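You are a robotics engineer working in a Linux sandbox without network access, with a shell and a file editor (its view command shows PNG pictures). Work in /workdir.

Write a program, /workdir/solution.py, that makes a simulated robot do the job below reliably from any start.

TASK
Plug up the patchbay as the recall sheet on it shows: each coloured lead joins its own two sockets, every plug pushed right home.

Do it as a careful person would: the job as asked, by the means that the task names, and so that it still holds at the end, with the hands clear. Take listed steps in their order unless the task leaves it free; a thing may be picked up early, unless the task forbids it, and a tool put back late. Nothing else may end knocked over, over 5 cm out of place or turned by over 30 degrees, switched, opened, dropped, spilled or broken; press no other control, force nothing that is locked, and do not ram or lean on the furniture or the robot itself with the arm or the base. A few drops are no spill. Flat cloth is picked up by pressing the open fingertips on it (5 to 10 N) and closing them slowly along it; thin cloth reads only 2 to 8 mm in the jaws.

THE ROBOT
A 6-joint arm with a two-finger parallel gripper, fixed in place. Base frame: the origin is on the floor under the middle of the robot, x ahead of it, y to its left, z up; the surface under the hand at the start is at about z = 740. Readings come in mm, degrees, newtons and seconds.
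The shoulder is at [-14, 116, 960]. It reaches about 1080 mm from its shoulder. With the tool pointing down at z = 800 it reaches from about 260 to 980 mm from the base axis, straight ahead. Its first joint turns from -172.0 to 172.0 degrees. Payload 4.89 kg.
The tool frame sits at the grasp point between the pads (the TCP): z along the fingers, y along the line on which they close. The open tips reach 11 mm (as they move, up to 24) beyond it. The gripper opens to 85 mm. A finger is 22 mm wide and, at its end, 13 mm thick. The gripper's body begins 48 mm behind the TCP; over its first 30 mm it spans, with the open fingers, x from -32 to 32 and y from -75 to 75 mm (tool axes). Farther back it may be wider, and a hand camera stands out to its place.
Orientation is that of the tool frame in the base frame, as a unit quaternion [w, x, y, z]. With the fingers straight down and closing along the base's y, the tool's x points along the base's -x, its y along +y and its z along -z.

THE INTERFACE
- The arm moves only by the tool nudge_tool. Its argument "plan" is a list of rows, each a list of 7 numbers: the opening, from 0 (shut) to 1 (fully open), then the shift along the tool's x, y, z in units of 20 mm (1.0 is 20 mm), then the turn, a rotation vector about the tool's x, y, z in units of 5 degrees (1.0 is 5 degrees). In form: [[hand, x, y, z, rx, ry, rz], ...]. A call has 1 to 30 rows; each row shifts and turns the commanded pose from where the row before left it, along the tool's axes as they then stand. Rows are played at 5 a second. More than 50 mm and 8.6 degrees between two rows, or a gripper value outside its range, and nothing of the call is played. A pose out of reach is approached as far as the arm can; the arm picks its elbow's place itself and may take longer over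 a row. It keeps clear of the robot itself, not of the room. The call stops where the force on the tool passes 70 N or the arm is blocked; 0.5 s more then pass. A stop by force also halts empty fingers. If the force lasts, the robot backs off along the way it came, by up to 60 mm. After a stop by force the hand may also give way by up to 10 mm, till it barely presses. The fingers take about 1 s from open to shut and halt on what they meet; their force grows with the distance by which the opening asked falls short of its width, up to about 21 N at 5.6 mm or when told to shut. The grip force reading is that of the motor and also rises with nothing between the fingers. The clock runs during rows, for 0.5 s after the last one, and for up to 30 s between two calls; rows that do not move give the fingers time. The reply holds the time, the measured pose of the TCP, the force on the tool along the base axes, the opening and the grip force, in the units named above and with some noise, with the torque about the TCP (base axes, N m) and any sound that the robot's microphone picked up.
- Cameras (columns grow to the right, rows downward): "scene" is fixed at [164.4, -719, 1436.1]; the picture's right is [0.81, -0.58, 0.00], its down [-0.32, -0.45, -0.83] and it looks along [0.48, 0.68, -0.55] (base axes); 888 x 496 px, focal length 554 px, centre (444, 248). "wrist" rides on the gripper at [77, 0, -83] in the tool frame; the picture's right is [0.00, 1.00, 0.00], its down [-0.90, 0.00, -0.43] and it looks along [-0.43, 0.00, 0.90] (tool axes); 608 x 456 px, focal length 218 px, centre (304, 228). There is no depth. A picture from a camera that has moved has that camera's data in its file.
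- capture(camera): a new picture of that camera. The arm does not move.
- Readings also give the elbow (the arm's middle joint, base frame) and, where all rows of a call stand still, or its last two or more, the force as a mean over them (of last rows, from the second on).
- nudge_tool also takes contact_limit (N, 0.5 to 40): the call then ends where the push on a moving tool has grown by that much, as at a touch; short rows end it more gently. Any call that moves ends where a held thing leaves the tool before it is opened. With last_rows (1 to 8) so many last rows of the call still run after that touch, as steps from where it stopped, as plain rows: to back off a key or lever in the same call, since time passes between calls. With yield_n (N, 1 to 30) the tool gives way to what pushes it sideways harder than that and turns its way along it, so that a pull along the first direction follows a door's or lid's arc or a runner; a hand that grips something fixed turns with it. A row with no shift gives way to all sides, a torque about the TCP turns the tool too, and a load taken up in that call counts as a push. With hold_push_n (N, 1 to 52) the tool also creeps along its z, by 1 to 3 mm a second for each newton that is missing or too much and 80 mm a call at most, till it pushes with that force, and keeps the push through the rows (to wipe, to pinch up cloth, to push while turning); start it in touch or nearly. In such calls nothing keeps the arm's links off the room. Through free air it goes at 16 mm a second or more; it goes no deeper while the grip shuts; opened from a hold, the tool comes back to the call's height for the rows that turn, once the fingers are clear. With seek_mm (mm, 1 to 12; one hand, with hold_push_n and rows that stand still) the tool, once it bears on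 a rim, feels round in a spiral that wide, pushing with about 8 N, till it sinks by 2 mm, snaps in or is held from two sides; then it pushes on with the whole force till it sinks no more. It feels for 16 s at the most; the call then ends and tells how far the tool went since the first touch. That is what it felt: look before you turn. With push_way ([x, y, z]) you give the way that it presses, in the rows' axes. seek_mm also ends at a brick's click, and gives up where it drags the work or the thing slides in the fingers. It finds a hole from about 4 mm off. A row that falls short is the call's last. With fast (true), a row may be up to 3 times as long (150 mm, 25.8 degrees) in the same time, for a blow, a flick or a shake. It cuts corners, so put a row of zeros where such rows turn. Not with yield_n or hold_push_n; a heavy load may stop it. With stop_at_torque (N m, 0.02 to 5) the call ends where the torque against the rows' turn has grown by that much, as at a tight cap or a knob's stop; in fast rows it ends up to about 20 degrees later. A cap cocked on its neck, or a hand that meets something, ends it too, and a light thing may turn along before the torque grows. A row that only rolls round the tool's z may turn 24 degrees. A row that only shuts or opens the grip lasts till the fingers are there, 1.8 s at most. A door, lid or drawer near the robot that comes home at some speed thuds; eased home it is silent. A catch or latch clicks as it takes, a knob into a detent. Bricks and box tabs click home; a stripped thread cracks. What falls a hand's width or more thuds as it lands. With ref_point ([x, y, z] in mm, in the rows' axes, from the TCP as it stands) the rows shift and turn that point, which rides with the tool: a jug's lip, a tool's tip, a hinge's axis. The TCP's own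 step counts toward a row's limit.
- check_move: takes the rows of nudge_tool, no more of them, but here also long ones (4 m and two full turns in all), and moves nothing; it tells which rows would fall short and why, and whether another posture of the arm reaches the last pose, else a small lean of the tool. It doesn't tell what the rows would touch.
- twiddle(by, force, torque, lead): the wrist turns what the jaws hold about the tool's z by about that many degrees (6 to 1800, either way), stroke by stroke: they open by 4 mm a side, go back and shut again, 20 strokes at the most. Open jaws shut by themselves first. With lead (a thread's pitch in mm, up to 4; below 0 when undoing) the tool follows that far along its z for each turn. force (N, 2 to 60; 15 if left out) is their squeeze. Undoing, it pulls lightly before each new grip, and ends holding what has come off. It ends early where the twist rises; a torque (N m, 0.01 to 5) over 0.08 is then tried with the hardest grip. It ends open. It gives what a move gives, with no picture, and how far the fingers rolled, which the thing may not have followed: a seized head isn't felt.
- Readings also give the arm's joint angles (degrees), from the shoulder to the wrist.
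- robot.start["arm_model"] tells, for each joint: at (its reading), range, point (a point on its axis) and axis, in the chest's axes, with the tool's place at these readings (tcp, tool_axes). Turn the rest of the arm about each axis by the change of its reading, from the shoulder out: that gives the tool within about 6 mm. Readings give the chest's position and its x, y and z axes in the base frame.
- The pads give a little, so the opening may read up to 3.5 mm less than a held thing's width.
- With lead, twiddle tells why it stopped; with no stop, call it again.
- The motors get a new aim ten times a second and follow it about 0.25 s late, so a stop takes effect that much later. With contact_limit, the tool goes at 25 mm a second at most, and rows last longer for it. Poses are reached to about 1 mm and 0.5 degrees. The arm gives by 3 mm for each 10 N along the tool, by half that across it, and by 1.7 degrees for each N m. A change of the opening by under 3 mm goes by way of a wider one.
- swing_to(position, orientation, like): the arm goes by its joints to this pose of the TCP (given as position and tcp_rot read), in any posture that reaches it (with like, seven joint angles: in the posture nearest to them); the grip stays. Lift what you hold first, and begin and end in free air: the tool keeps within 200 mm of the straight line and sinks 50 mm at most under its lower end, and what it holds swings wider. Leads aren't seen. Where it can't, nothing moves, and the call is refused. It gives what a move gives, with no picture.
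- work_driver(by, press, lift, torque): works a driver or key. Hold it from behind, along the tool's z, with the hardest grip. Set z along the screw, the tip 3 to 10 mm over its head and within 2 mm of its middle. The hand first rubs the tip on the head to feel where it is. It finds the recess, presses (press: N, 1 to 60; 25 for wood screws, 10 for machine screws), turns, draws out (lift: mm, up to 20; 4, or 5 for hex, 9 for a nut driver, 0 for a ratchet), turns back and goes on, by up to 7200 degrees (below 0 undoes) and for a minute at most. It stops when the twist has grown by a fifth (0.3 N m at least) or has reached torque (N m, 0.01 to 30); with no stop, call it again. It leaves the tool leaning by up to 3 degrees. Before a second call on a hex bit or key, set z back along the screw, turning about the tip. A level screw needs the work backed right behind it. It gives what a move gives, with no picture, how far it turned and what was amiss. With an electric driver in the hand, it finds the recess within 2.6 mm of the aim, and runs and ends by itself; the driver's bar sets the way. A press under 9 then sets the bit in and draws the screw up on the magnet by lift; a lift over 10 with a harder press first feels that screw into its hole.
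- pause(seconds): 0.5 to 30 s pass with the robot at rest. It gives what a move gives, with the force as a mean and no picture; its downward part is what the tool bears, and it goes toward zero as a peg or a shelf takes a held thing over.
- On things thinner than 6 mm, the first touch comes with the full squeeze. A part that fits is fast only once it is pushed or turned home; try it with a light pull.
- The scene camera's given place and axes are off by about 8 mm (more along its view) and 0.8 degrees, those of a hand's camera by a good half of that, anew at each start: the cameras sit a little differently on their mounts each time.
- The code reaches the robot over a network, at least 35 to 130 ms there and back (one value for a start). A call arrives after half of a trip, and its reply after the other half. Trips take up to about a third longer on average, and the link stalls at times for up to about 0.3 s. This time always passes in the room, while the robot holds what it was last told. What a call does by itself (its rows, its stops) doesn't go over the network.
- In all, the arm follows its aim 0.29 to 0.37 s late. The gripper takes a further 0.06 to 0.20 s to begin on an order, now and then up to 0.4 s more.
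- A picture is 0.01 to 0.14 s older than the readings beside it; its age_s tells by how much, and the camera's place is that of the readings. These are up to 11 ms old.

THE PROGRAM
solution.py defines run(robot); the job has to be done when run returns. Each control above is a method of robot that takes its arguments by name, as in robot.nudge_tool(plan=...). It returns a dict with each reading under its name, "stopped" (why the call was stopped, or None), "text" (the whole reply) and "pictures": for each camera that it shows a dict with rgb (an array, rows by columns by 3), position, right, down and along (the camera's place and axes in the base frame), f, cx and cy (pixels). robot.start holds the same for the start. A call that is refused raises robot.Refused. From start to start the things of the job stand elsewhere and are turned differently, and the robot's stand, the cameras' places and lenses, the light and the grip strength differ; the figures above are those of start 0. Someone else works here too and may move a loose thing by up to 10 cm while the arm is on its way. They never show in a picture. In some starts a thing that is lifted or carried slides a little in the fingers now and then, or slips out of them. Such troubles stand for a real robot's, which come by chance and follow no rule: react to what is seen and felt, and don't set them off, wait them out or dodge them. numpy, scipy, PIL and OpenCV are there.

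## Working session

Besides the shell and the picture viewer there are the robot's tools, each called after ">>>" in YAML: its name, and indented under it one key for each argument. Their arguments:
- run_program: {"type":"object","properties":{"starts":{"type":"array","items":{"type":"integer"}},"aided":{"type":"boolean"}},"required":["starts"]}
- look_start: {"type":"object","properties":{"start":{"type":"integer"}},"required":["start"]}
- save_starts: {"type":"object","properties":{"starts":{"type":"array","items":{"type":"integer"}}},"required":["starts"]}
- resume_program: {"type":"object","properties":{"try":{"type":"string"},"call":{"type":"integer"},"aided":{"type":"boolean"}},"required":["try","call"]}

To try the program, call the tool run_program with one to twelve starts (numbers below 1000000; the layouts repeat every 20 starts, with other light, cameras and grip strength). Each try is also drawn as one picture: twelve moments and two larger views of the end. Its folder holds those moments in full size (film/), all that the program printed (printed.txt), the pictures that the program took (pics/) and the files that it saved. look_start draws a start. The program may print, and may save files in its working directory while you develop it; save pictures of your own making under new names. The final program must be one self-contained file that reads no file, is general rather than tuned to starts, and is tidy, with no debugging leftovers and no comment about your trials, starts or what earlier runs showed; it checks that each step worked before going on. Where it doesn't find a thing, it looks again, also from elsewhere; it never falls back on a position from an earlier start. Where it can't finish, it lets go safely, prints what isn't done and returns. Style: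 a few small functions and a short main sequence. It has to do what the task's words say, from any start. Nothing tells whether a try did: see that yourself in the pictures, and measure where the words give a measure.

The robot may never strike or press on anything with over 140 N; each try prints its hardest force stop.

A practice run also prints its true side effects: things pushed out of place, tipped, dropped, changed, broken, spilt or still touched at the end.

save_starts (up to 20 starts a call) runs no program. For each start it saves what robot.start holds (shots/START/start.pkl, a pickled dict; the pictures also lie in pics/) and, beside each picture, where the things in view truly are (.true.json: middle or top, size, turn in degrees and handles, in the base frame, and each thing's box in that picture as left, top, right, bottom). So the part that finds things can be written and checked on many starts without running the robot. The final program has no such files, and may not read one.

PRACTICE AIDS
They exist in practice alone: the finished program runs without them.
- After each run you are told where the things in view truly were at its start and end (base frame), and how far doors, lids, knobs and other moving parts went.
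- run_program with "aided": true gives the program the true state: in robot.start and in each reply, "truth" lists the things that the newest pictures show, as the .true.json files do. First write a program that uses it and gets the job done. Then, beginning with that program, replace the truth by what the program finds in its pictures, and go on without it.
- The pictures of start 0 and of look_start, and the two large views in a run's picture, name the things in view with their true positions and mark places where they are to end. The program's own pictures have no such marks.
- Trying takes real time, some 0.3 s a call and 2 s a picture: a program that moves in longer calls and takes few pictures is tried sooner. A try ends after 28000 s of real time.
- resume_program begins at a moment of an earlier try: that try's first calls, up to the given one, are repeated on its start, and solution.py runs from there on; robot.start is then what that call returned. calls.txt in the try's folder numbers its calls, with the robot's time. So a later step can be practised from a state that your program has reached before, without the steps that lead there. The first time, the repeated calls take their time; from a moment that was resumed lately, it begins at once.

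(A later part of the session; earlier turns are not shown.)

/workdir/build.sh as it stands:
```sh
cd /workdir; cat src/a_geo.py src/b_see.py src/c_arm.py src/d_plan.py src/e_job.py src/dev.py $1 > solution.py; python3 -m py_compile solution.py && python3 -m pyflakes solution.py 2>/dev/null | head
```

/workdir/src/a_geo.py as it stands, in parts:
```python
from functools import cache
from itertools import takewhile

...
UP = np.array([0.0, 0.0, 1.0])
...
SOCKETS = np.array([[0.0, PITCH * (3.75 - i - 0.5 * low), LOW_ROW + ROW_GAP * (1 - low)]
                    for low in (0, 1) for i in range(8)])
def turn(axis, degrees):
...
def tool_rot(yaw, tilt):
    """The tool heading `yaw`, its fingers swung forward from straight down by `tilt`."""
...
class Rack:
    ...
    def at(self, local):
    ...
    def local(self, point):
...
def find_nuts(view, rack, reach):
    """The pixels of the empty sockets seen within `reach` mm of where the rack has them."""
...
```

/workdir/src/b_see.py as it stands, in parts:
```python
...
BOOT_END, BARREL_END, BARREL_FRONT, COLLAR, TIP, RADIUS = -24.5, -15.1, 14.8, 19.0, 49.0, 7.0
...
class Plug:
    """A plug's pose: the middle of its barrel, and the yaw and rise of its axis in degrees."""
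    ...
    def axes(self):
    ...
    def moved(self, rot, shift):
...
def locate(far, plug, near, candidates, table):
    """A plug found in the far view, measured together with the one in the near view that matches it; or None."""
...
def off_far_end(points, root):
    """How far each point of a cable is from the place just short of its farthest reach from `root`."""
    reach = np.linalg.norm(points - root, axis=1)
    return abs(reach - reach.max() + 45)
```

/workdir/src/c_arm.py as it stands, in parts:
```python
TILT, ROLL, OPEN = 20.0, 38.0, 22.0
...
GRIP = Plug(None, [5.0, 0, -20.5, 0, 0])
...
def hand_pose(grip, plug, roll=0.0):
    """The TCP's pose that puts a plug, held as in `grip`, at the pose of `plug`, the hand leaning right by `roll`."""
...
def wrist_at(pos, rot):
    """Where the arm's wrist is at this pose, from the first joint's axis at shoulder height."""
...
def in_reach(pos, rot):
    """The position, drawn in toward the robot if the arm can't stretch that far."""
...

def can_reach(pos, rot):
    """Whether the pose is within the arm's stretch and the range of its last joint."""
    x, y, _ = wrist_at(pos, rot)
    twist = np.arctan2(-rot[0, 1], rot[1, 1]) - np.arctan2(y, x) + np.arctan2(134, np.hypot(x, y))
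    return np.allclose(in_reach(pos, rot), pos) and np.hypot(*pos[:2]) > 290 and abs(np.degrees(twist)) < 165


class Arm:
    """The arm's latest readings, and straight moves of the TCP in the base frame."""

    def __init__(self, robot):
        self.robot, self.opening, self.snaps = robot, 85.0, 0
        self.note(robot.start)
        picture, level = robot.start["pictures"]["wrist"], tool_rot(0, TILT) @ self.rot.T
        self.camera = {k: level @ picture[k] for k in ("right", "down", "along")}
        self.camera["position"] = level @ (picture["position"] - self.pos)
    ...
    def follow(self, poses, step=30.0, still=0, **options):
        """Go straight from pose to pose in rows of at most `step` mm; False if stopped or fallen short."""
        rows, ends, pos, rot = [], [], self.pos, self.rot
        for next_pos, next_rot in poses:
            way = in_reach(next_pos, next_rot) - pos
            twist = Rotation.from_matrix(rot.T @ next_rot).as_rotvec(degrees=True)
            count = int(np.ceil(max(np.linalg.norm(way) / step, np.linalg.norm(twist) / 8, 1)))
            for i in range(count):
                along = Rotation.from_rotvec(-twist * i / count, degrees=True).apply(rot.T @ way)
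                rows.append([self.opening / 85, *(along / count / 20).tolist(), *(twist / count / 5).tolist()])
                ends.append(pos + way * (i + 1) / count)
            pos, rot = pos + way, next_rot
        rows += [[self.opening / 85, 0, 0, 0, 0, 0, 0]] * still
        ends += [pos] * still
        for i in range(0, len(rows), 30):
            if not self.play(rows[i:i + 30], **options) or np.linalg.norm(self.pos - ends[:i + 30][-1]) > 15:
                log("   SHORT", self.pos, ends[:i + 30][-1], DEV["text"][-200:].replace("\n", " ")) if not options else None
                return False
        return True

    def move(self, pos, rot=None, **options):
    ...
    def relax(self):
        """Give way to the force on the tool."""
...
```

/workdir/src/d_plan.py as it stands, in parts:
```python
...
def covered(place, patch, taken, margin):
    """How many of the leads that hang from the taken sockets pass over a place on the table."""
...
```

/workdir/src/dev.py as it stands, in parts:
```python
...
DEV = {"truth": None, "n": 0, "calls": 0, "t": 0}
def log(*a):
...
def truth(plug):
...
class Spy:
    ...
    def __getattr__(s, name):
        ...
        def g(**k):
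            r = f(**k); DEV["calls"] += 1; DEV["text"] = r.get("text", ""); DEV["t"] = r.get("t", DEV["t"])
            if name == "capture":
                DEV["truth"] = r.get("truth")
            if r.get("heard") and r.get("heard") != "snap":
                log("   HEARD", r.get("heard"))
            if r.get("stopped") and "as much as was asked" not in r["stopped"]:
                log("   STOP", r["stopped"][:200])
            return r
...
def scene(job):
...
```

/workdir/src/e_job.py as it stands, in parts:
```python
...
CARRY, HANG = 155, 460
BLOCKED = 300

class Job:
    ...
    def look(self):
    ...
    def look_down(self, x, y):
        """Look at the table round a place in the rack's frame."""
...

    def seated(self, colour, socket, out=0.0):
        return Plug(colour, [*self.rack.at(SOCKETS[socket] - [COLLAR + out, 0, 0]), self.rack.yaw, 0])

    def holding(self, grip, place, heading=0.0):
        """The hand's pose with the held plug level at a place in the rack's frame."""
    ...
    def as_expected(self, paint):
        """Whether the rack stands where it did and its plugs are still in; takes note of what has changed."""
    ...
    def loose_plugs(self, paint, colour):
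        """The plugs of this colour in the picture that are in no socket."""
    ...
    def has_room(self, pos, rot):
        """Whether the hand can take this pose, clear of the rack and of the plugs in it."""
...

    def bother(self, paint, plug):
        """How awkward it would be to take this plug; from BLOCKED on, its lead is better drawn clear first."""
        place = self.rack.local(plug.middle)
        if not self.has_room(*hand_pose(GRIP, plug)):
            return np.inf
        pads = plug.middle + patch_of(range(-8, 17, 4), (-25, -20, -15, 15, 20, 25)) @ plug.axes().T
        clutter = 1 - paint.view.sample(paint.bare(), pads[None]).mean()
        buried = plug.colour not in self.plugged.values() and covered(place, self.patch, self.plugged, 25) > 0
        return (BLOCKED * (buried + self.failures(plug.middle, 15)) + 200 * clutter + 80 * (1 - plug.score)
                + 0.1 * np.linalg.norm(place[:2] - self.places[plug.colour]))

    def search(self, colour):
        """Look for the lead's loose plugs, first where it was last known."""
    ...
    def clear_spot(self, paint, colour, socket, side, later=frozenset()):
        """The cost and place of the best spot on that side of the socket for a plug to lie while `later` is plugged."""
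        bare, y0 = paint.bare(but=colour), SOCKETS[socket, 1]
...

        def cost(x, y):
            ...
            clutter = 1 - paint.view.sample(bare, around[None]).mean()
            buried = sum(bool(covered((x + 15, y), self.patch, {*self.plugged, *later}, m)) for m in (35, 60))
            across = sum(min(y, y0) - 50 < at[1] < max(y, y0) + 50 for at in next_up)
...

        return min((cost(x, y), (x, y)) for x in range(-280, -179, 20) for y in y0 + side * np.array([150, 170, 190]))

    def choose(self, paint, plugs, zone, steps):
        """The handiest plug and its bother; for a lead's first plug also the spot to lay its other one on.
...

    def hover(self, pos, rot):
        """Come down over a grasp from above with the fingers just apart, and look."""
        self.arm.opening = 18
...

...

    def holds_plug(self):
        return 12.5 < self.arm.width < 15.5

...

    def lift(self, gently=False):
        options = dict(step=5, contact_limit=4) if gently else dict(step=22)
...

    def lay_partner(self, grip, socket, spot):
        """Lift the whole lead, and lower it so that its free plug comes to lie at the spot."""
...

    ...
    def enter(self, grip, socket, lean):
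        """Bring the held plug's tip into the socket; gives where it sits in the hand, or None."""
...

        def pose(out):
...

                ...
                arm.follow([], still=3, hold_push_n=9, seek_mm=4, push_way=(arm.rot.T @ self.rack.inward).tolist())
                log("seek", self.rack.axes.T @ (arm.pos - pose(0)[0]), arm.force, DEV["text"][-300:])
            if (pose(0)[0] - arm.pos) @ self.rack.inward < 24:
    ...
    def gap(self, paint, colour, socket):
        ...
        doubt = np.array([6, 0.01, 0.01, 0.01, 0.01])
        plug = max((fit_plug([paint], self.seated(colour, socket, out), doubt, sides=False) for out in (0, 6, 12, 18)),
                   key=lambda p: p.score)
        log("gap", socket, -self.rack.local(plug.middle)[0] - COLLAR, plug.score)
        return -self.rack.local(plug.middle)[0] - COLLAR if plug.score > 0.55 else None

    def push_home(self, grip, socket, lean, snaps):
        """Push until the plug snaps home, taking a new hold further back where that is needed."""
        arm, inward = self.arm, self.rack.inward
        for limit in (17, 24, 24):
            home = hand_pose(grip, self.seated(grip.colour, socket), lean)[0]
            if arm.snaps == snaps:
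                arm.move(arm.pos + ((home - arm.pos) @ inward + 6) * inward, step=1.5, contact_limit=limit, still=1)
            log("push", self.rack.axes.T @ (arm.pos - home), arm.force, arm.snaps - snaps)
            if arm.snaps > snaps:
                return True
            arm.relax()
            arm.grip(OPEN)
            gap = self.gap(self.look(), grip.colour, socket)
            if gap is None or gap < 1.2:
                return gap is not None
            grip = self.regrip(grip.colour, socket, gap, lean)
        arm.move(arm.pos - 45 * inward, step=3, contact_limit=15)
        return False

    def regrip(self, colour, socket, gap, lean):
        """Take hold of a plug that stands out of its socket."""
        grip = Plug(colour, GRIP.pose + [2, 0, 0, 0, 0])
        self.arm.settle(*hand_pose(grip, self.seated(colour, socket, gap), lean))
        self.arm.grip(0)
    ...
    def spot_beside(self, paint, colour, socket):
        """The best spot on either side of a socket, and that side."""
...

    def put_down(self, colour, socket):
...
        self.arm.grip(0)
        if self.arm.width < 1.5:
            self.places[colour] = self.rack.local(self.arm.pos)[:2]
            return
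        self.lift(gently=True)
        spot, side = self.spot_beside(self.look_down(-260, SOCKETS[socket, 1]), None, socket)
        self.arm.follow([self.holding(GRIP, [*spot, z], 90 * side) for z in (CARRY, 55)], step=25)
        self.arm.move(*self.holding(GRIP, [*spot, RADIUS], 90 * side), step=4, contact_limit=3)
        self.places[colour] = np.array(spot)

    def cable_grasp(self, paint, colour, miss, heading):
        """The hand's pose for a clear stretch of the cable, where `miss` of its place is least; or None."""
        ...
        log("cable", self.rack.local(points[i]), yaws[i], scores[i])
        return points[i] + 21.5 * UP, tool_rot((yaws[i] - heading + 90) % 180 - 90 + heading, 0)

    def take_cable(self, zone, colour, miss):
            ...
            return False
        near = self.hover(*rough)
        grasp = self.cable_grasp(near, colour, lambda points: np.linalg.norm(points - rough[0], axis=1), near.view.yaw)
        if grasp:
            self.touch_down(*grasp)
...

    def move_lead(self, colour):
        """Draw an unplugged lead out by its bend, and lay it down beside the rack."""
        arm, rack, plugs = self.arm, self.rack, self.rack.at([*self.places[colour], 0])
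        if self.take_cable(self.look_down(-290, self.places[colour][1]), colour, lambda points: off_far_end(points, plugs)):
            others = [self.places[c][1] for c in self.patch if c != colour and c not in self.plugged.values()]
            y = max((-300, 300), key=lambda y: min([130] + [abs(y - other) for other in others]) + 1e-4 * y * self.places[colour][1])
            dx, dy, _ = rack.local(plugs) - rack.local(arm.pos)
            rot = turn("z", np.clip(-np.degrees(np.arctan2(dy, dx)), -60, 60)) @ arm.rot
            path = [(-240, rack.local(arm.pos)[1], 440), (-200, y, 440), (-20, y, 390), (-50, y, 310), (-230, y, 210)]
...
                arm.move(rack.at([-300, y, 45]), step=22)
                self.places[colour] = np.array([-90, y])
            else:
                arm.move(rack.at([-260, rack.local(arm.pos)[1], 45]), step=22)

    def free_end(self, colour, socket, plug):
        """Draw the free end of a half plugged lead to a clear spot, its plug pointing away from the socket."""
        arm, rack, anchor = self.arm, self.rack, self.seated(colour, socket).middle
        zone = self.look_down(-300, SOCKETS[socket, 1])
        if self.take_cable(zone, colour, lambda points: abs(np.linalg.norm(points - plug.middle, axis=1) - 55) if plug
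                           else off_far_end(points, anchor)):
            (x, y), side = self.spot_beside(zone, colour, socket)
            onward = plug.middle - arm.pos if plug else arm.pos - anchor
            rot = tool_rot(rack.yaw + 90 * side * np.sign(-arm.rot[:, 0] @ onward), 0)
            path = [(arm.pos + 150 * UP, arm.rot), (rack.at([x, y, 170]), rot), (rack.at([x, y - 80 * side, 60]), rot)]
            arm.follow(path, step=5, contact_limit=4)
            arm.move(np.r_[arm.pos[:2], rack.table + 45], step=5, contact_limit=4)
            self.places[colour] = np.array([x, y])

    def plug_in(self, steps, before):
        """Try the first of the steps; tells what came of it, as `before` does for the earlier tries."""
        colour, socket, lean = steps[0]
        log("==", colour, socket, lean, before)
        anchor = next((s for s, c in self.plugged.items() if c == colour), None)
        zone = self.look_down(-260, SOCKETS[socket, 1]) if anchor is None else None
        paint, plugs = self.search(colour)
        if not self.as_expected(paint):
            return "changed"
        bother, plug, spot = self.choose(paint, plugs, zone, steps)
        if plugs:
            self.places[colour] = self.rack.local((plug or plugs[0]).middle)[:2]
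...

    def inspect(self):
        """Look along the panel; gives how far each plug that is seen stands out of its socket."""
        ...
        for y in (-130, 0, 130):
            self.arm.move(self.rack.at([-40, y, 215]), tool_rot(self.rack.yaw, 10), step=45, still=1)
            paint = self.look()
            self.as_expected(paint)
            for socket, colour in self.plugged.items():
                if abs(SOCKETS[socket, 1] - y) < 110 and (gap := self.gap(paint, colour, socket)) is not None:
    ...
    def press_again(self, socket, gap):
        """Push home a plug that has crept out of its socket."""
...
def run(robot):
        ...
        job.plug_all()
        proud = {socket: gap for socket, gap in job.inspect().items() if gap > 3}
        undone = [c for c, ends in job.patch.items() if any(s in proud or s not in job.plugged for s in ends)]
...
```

```bash
cd /workdir && cp -r src src_old3 && python3 - <<'E'
def rep(a,b):
    global s
    assert s.count(a)==1,(s.count(a),a)
    s=s.replace(a,b)
def between(a,b,new):
    global s
    i=s.index(a); j=s.index(b,i); s=s[:i]+new+s[j:]

s=open('src/c_arm.py').read()
between("def can_reach(pos, rot):","class Arm:",'''def wrap(degrees):
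    return (degrees + 180) % 360 - 180


def heading_of(rot):
    return np.degrees(np.arctan2(-rot[0, 1], rot[1, 1]))


def twist_at(pos, rot):
    """The angle of the arm's last joint at this pose."""
    x, y, _ = wrist_at(pos, rot)
    return wrap(heading_of(rot) + np.degrees(np.arctan2(134, np.hypot(x, y)) - np.arctan2(y, x)))


def can_reach(pos, rot):
    return np.allclose(in_reach(pos, rot), pos) and np.hypot(*pos[:2]) > 290 and abs(twist_at(pos, rot)) < 163


def the_long_way(poses):
    """The poses after the first, with one put between two wherever the last joint has far to turn."""
    for (pos, rot), (next_pos, next_rot) in pairwise(poses):
        twist = twist_at(next_pos, next_rot) - twist_at(pos, rot)
        if abs(twist) > 140:
            yield (pos + next_pos) / 2, turn("z", twist / 2) @ rot
        yield next_pos, next_rot


''')
rep("for next_pos, next_rot in poses:","for next_pos, next_rot in the_long_way([(pos, rot), *poses]):")
rep('''log("   SHORT", self.pos, ends[:i + 30][-1], DEV["text"][-200:].replace("\\n", " ")) if not options else None''','''log("   SHORT", self.pos, ends[:i + 30][-1], options, self.force) if options.get("step") != 2 and np.linalg.norm(self.pos - ends[:i + 30][-1]) > 25 else None''')
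open('src/c_arm.py','w').write(s)

s=open('src/a_geo.py').read()
rep("from itertools import takewhile","from itertools import pairwise, takewhile")
open('src/a_geo.py','w').write(s)

s=open('src/b_see.py').read()
rep("reach.max() + 45","reach.max() + 20")
open('src/b_see.py','w').write(s)

s=open('src/e_job.py').read()
rep('''    def seated(self, colour, socket, out=0.0):''','''    def look_at_panel(self, y):
        self.arm.move(self.rack.at([-40, y, 215]), tool_rot(self.rack.yaw, 10), step=45, still=1)
        return self.look()

    def seated(self, colour, socket, out=0.0):''')
rep('''    def bother(self, paint, plug):''','''    def grasp_for(self, plug):
        """The hand's pose and opening to take a plug, turned a little if it has no room otherwise; or None."""
        for off in (0, 7, -7, 14, -14, 21, -21):
            pos, rot = hand_pose(GRIP, Plug(None, [*plug.middle, plug.yaw + off, np.clip(plug.rise, -20, 12)]))
            if self.has_room(pos, rot):
                return pos, rot, NARROW + 0.45 * abs(off)
        return None

    def bother(self, paint, plug):''')
rep("if not self.has_room(*hand_pose(GRIP, plug)):","if not self.grasp_for(plug):")
rep("covered((x + 15, y)","covered((x + 45, y)")
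rep("for x in range(-280, -179, 20)","for x in range(-300, -179, 20)")
between("    def hover(self, pos, rot):","    def holds_plug(self):",'''    def hover(self, pos, rot, opening):
        """Come down over a grasp from above."""
        self.arm.opening = opening
        self.arm.follow([(np.r_[pos[:2], self.rack.table + CARRY + 25], rot), (pos + 70 * UP, rot)], step=35, still=1)

    def touch_down(self, pos, rot, opening):
        """Lower the hand to a grasp, or until it meets something."""
        self.arm.opening = opening
        self.arm.move(pos + 22 * UP, rot, step=20)
        self.arm.move(pos - 2.5 * UP, rot, step=2, contact_limit=4)
        log("down", self.arm.pos - pos, self.arm.force, opening)

    def measure(self, far, plug):
        """Measure a plug from close by, or from elsewhere if it is hidden there; ends over it. None if it is gone."""
        self.hover(*self.grasp_for(plug))
        near = self.look()
        found = locate(far, plug, near, self.loose_plugs(near, plug.colour), self.rack.table)
        if not found:
            near = self.look_down(*self.rack.local(plug.middle + 100 * plug.axis)[:2])
            found = locate(far, plug, near, self.loose_plugs(near, plug.colour), self.rack.table)
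            log("second view", found and found.score)
            if found:
                self.hover(*self.grasp_for(plug))
        return found

    def pick(self, paint, plug):
        """Grasp a plug by its barrel; gives where it sits in the hand, or None."""
        arm, plug = self.arm, self.measure(paint, plug)
        if not (grasp := plug and self.grasp_for(plug)):
            log("lost at hover", plug)
            return None
        log("fit", self.rack.local(plug.middle), plug.pose[3:], plug.score, truth(plug))
        self.touch_down(*grasp)
        if arm.pos[2] > max(grasp[0][2], self.rack.table + RADIUS - GRIP.middle[2]) + 2.5:
            return None
        arm.move(arm.pos + 0.7 * UP)
        arm.grip(0)
        level = arm.rot @ tool_rot(0, TILT).T
        grip = Plug(plug.colour, plug.moved(level.T, -level.T @ arm.pos).pose * [1, 0, 1, 0, 1])
        log("shut", arm.width, grip.pose, arm.force)
        return grip if self.holds_plug() else None

''')
between("    def lift(self, gently=False):","    def lay_partner(",'''    def lift(self):
        """Lift the held plug, gently among other leads; if its lead is caught, lay it down again."""
        arm, start = self.arm, self.arm.pos
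        among = covered(self.rack.local(start) + [30, 0, 0], self.patch, self.plugged, 40)
        if arm.move(np.r_[start[:2], self.rack.table + CARRY + 20], **dict(step=5, contact_limit=8) if among else {"step": 22}):
            return True
        arm.move(start + 5 * UP, step=5, contact_limit=12)
        arm.grip(OPEN)
        return False

''')
rep('''log("seek", self.rack.axes.T @ (arm.pos - pose(0)[0]), arm.force, DEV["text"][-300:])''','''log("seek", self.rack.axes.T @ (arm.pos - pose(0)[0]), arm.force)''')
rep("for out in (0, 6, 12, 18)),","for out in range(0, 25, 6)),")
rep("COLLAR if plug.score > 0.55 else None","COLLAR if plug.score > 0.45 else None")
between("    def push_home(self","    def regrip(",'''    def push_home(self, grip, socket, lean, snaps):
        """Push until the plug snaps home, taking a new hold where that is needed; else draw it out again."""
        arm, inward = self.arm, self.rack.inward
        for _ in range(3):
            home = hand_pose(grip, self.seated(grip.colour, socket), lean)[0]
            arm.move(arm.pos + ((home - arm.pos) @ inward + 6) * inward, step=1.5, contact_limit=21, still=1)
            short = (home - arm.pos) @ inward
            log("push", self.rack.axes.T @ (arm.pos - home), arm.force, arm.snaps - snaps)
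            if arm.snaps > snaps and short < 2.5:
                return True
            arm.relax()
            arm.grip(OPEN)
            gap = self.gap(self.look(), grip.colour, socket)
            if gap is not None and gap < 1.5:
                return True
            grip = self.regrip(grip.colour, socket, max(short, 2) if gap is None else gap, lean)
            if not self.holds_plug():
                break
        if not arm.move(arm.pos - 45 * inward, step=3, contact_limit=20):
            arm.grip(OPEN)
        return False

''')
between("    def put_down(self","    def cable_grasp(",'''    def put_down(self, colour, socket):
        """Lay what the fingers still hold on a clear part of the table."""
        arm = self.arm
        arm.follow([], still=4)
        self.places[colour] = self.rack.local(arm.pos)[:2]
        if arm.opening == 0 and arm.width > 1.5 and self.lift():
            spot, side = self.spot_beside(self.look_down(-260, SOCKETS[socket, 1]), None, socket)
            arm.follow([self.holding(GRIP, [*spot, z], 80 * side) for z in (CARRY, 55)], step=25)
            arm.move(*self.holding(GRIP, [*spot, RADIUS], 80 * side), step=4, contact_limit=3)
            self.places[colour] = np.array(spot)

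''')
rep("+ heading, 0)\n","+ heading, 0), NARROW\n")
rep('''        near = self.hover(*rough)
''','''        self.hover(*rough)
        near = self.look()
''')
between("    def move_lead(self, colour):","    def inspect(self):",'''    def move_lead(self, colour):
        """Draw an unplugged lead out by its bend, and lay it down beside the rack, askew so that its plugs part."""
        arm, rack, plugs = self.arm, self.rack, self.rack.at([*self.places[colour], 0])
        if not self.take_cable(self.look_down(-290, self.places[colour][1]), colour, lambda points: off_far_end(points, plugs)):
            return
        others = [self.places[c][1] for c in self.patch if c != colour and c not in self.plugged.values()]
        sides = sorted((-325, 325), key=lambda y: abs(y - self.places[colour][1]))
        y = max(sides, key=lambda y: min([130] + [abs(y - other) for other in others]))
        dx, dy, _ = plugs - arm.pos
        yaw = wrap(heading_of(arm.rot) - np.degrees(np.arctan2(dy, dx)) - np.copysign(50, y))
        rot = tool_rot(rack.yaw + np.clip(yaw, -100, 100), 0)
        path = [(-240, rack.local(arm.pos)[1], 440), (-200, y, 440), (-20, y, 390), (-50, y, 310), (-230, y, 210)]
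        if arm.follow([(arm.pos + 280 * UP, arm.rot)] + [(rack.at(p), rot) for p in path], step=28):
            arm.move(rack.at([-300, y, 45]), step=22)
            self.places[colour] = np.array([-100, 0.9 * y])
        else:
            self.places[colour] = rack.local(arm.pos)[:2]
            arm.move(rack.at([-260, self.places[colour][1], 45]), step=22)

    def free_end(self, colour, socket, plug):
        """Draw the free end of a half plugged lead to a clear spot, its plug pointing away from the socket."""
        arm, rack, anchor = self.arm, self.rack, self.seated(colour, socket).middle
        zone = self.look_down(-300, SOCKETS[socket, 1])
        if not self.take_cable(zone, colour, lambda points: abs(np.linalg.norm(points - plug.middle, axis=1) - 55) if plug
                               else off_far_end(points, anchor)):
            return
        (x, y), side = self.spot_beside(zone, colour, socket)
        onward = plug.middle - arm.pos if plug else arm.pos - anchor
        rot = tool_rot(rack.yaw + side * (80 if -arm.rot[:, 0] @ onward > 0 else -100), 0)
        clear = rack.at([-310, np.clip(rack.local(arm.pos)[1] - SOCKETS[socket, 1], -150, 150) + SOCKETS[socket, 1], 110])
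        path = [(arm.pos + 25 * UP, arm.rot), (clear, arm.rot), (rack.at([x, y - 30 * side, 110]), rot),
                (rack.at([x, y - 55 * side, 45]), rot)]
        if not arm.follow(path, step=5, contact_limit=7):
            arm.move(np.r_[arm.pos[:2], rack.table + 45], step=5, contact_limit=7)
        self.places[colour] = rack.local(arm.pos)[:2] + [0, 50 * side]

    def plug_in(self, steps, before):
        """Try the first of the steps; tells what came of it, as `before` does for the earlier tries."""
        colour, socket, lean = steps[0]
        log("==", colour, socket, lean, before)
        anchor = next((s for s, c in self.plugged.items() if c == colour), None)
        zone = self.look_down(-260, SOCKETS[socket, 1]) if anchor is None else None
        paint, plugs = self.search(colour)
        if not self.as_expected(paint):
            return "changed"
        bother, plug, spot = self.choose(paint, plugs, zone, steps)
        if plugs:
            self.places[colour] = self.rack.local((plug or plugs[0]).middle)[:2]
        if (before or not plug) and self.found_in(colour, socket):
            return "found in"
        if not plug or bother >= BLOCKED and before[-2:] != ["pulled"] * 2:
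            if anchor is None:
                self.move_lead(colour)
            else:
                self.free_end(colour, anchor, plugs[0] if plugs else None)
            log("pulled", self.rack.local(self.arm.pos), self.arm.width, self.arm.force)
            return "pulled"
        grip, snaps = self.pick(paint, plug), self.arm.snaps
        if not (grip and self.lift()):
            self.missed.append(plug.middle)
            return "missed"
        self.missed = []
        held = (not spot or self.lay_partner(grip, socket, spot)) and self.enter(grip, socket, lean)
        if held and self.push_home(held, socket, lean, snaps):
            self.plugged[socket] = colour
            return "home"
        scene(self)
        self.put_down(colour, socket)
        return "not in"

    def found_in(self, colour, socket):
        """Whether the socket has its plug after all; if that stands out, it is pushed home."""
        paint = self.look_at_panel(SOCKETS[socket, 1])
        gap = self.gap(paint, colour, socket)
        if gap is None or gap < 10 and socket in find_nuts(paint.view, self.rack, 4):
            return False
        self.plugged[socket] = colour
        if gap > PROUD:
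            self.press_again(socket, gap)
        return socket in self.plugged

''')
rep('''            self.arm.move(self.rack.at([-40, y, 215]), tool_rot(self.rack.yaw, 10), step=45, still=1)
            paint = self.look()
            self.as_expected(paint)
''','''            paint = self.look_at_panel(y)
            self.as_expected(paint)
''')
rep("if gap > 3}","if gap > PROUD}")
rep("BLOCKED = 300","BLOCKED, NARROW, PROUD = 300, 18.0, 2.5")
rep('(before or not plug) and self.found_in','(before[-1:] in (["not in"], ["home"]) or not plug) and self.found_in')
open('src/e_job.py','w').write(s)
s=open('src/dev.py').read()
rep('''r["stopped"][:200]''','''r["stopped"][:75]''')
open('src/dev.py','w').write(s)
E
sh build.sh; for r in 012 013 014_start42 014_start43 014_start46 015_start48 015_start50 015_start53 015_start63; do awk '/== /{c=$5} /\] grip/{ if (c=="white") print }' runs/$r*/log.txt | sed -E 's/.*grip //; s/ +/ /g' | cut -c1-62 | head -2 | tr '\n' '|'; echo; done
```

```text
[ 5.9 -0. -19.3 -0. 0.1] [ 5.9 -0. -19. 0. 2.1] 1.00 14.00 T e|[ 5.1 -0. -23.1 0. -0.3] [ 4.8 -0. -23. 0. 0.5] 0.73 13.40 T e|
[ 5.3 -0. -21.5 0. 0.3] [ 5.2 -0. -21.4 0. 2.5] 0.80 13.90 T e|[ 7.2 -0. -18.3 -0. 0.1] [ 7.5 -0. -18.2 0. 0.4] 1.00 13.70 T |
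[ 4.9 0. -20.1 -0. -0.2] [ 5. -0. -19.6 0. 1.3] 1.00 13.80 Non|[ 5.6 0. -19.2 0. 0. ] [ 5.8 -0. -18.7 0. 0.8] 0.87 13.80 None|
[ 6.7 -0. -19.1 -0. -0.3] [ 6.1 -0. -19.3 0. 0.2] 1.00 14.00 N|[ 3.7 -0. -20.2 -0. 0. ] [ 3.7 -0. -20. 0. 0.1] 0.73 13.70 Non|
[ 4.6 0. -19.8 0. -0.1] [ 3.1 0. -20.3 -0. 1.8] 0.53 13.70 Non|[ 5. 0. -20. -0. -0.] [ 4.8 0. -20.2 -0. 2. ] 0.60 14.30 None|
[ 4.9 -0. -21.1 -0. 0.3] [ 5.1 0. -21.1 0. 1.4] 1.00 14.00 Non|[ 5.1 -0. -19.5 0. 0.4] [ 4.9 -0. -19.3 0. 0.1] 0.93 13.70 Non|
[ 3.9 0. -20.4 0. -0. ] [ 4.2 0. -19.8 -0. 0.8] 0.93 14.00 Non|[ 4.2 -0. -19.1 -0. -0.2] [ 3.8 0. -19.2 -0. 0.9] 0.80 13.60 N|
[ 5.2 -0. -20. 0. 0.1] [ 5.1 -0. -19.8 0. 1.6] 0.80 14.10 None|[ 4.9 -0. -20.2 0. -0. ] [ 5.6 -0. -18.8 0. 4.9] 0.93 14.10 No|
[ 4.3 0. -19.7 0. -0.3] [ 4.5 0. -19.3 -0. 1.3] 0.80 13.70 Non|[ 4.8 0. -20. 0. -0.4] [ 4.5 0. -19.9 -0. 0.7] 0.67 13.60 None|
```

```bash
cd /workdir && ls && wc -l src/*.py && cat build.sh && ls runs
```

```text
__pycache__
base.py
build.sh
lg.sh
main.py
mont.py
pics
pm.py
runs
shots
solution.py
src
src_old1
src_old2
src_old3
start0
tmp
tries.py
  124 src/a_geo.py
  227 src/b_see.py
  116 src/c_arm.py
   43 src/d_plan.py
   34 src/dev.py
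  485 src/e_job.py
 1029 total
cd /workdir; cat src/a_geo.py src/b_see.py src/c_arm.py src/d_plan.py src/e_job.py src/dev.py $1 > solution.py; python3 -m py_compile solution.py && python3 -m pyflakes solution.py 2>/dev/null | head
003_start0
004_start0
005_start9
006_start21
006_start22
006_start23
006_start24
006_start26
006_start27
006_start32
006_start34
006_start36
006_start37
006_start39
007_start0
008_start0
009_start0
009_start21
010_start0
011_start0
012_start44
013_start56
014_start42
014_start43
014_start46
015_start48
015_start50
015_start53
015_start63
```

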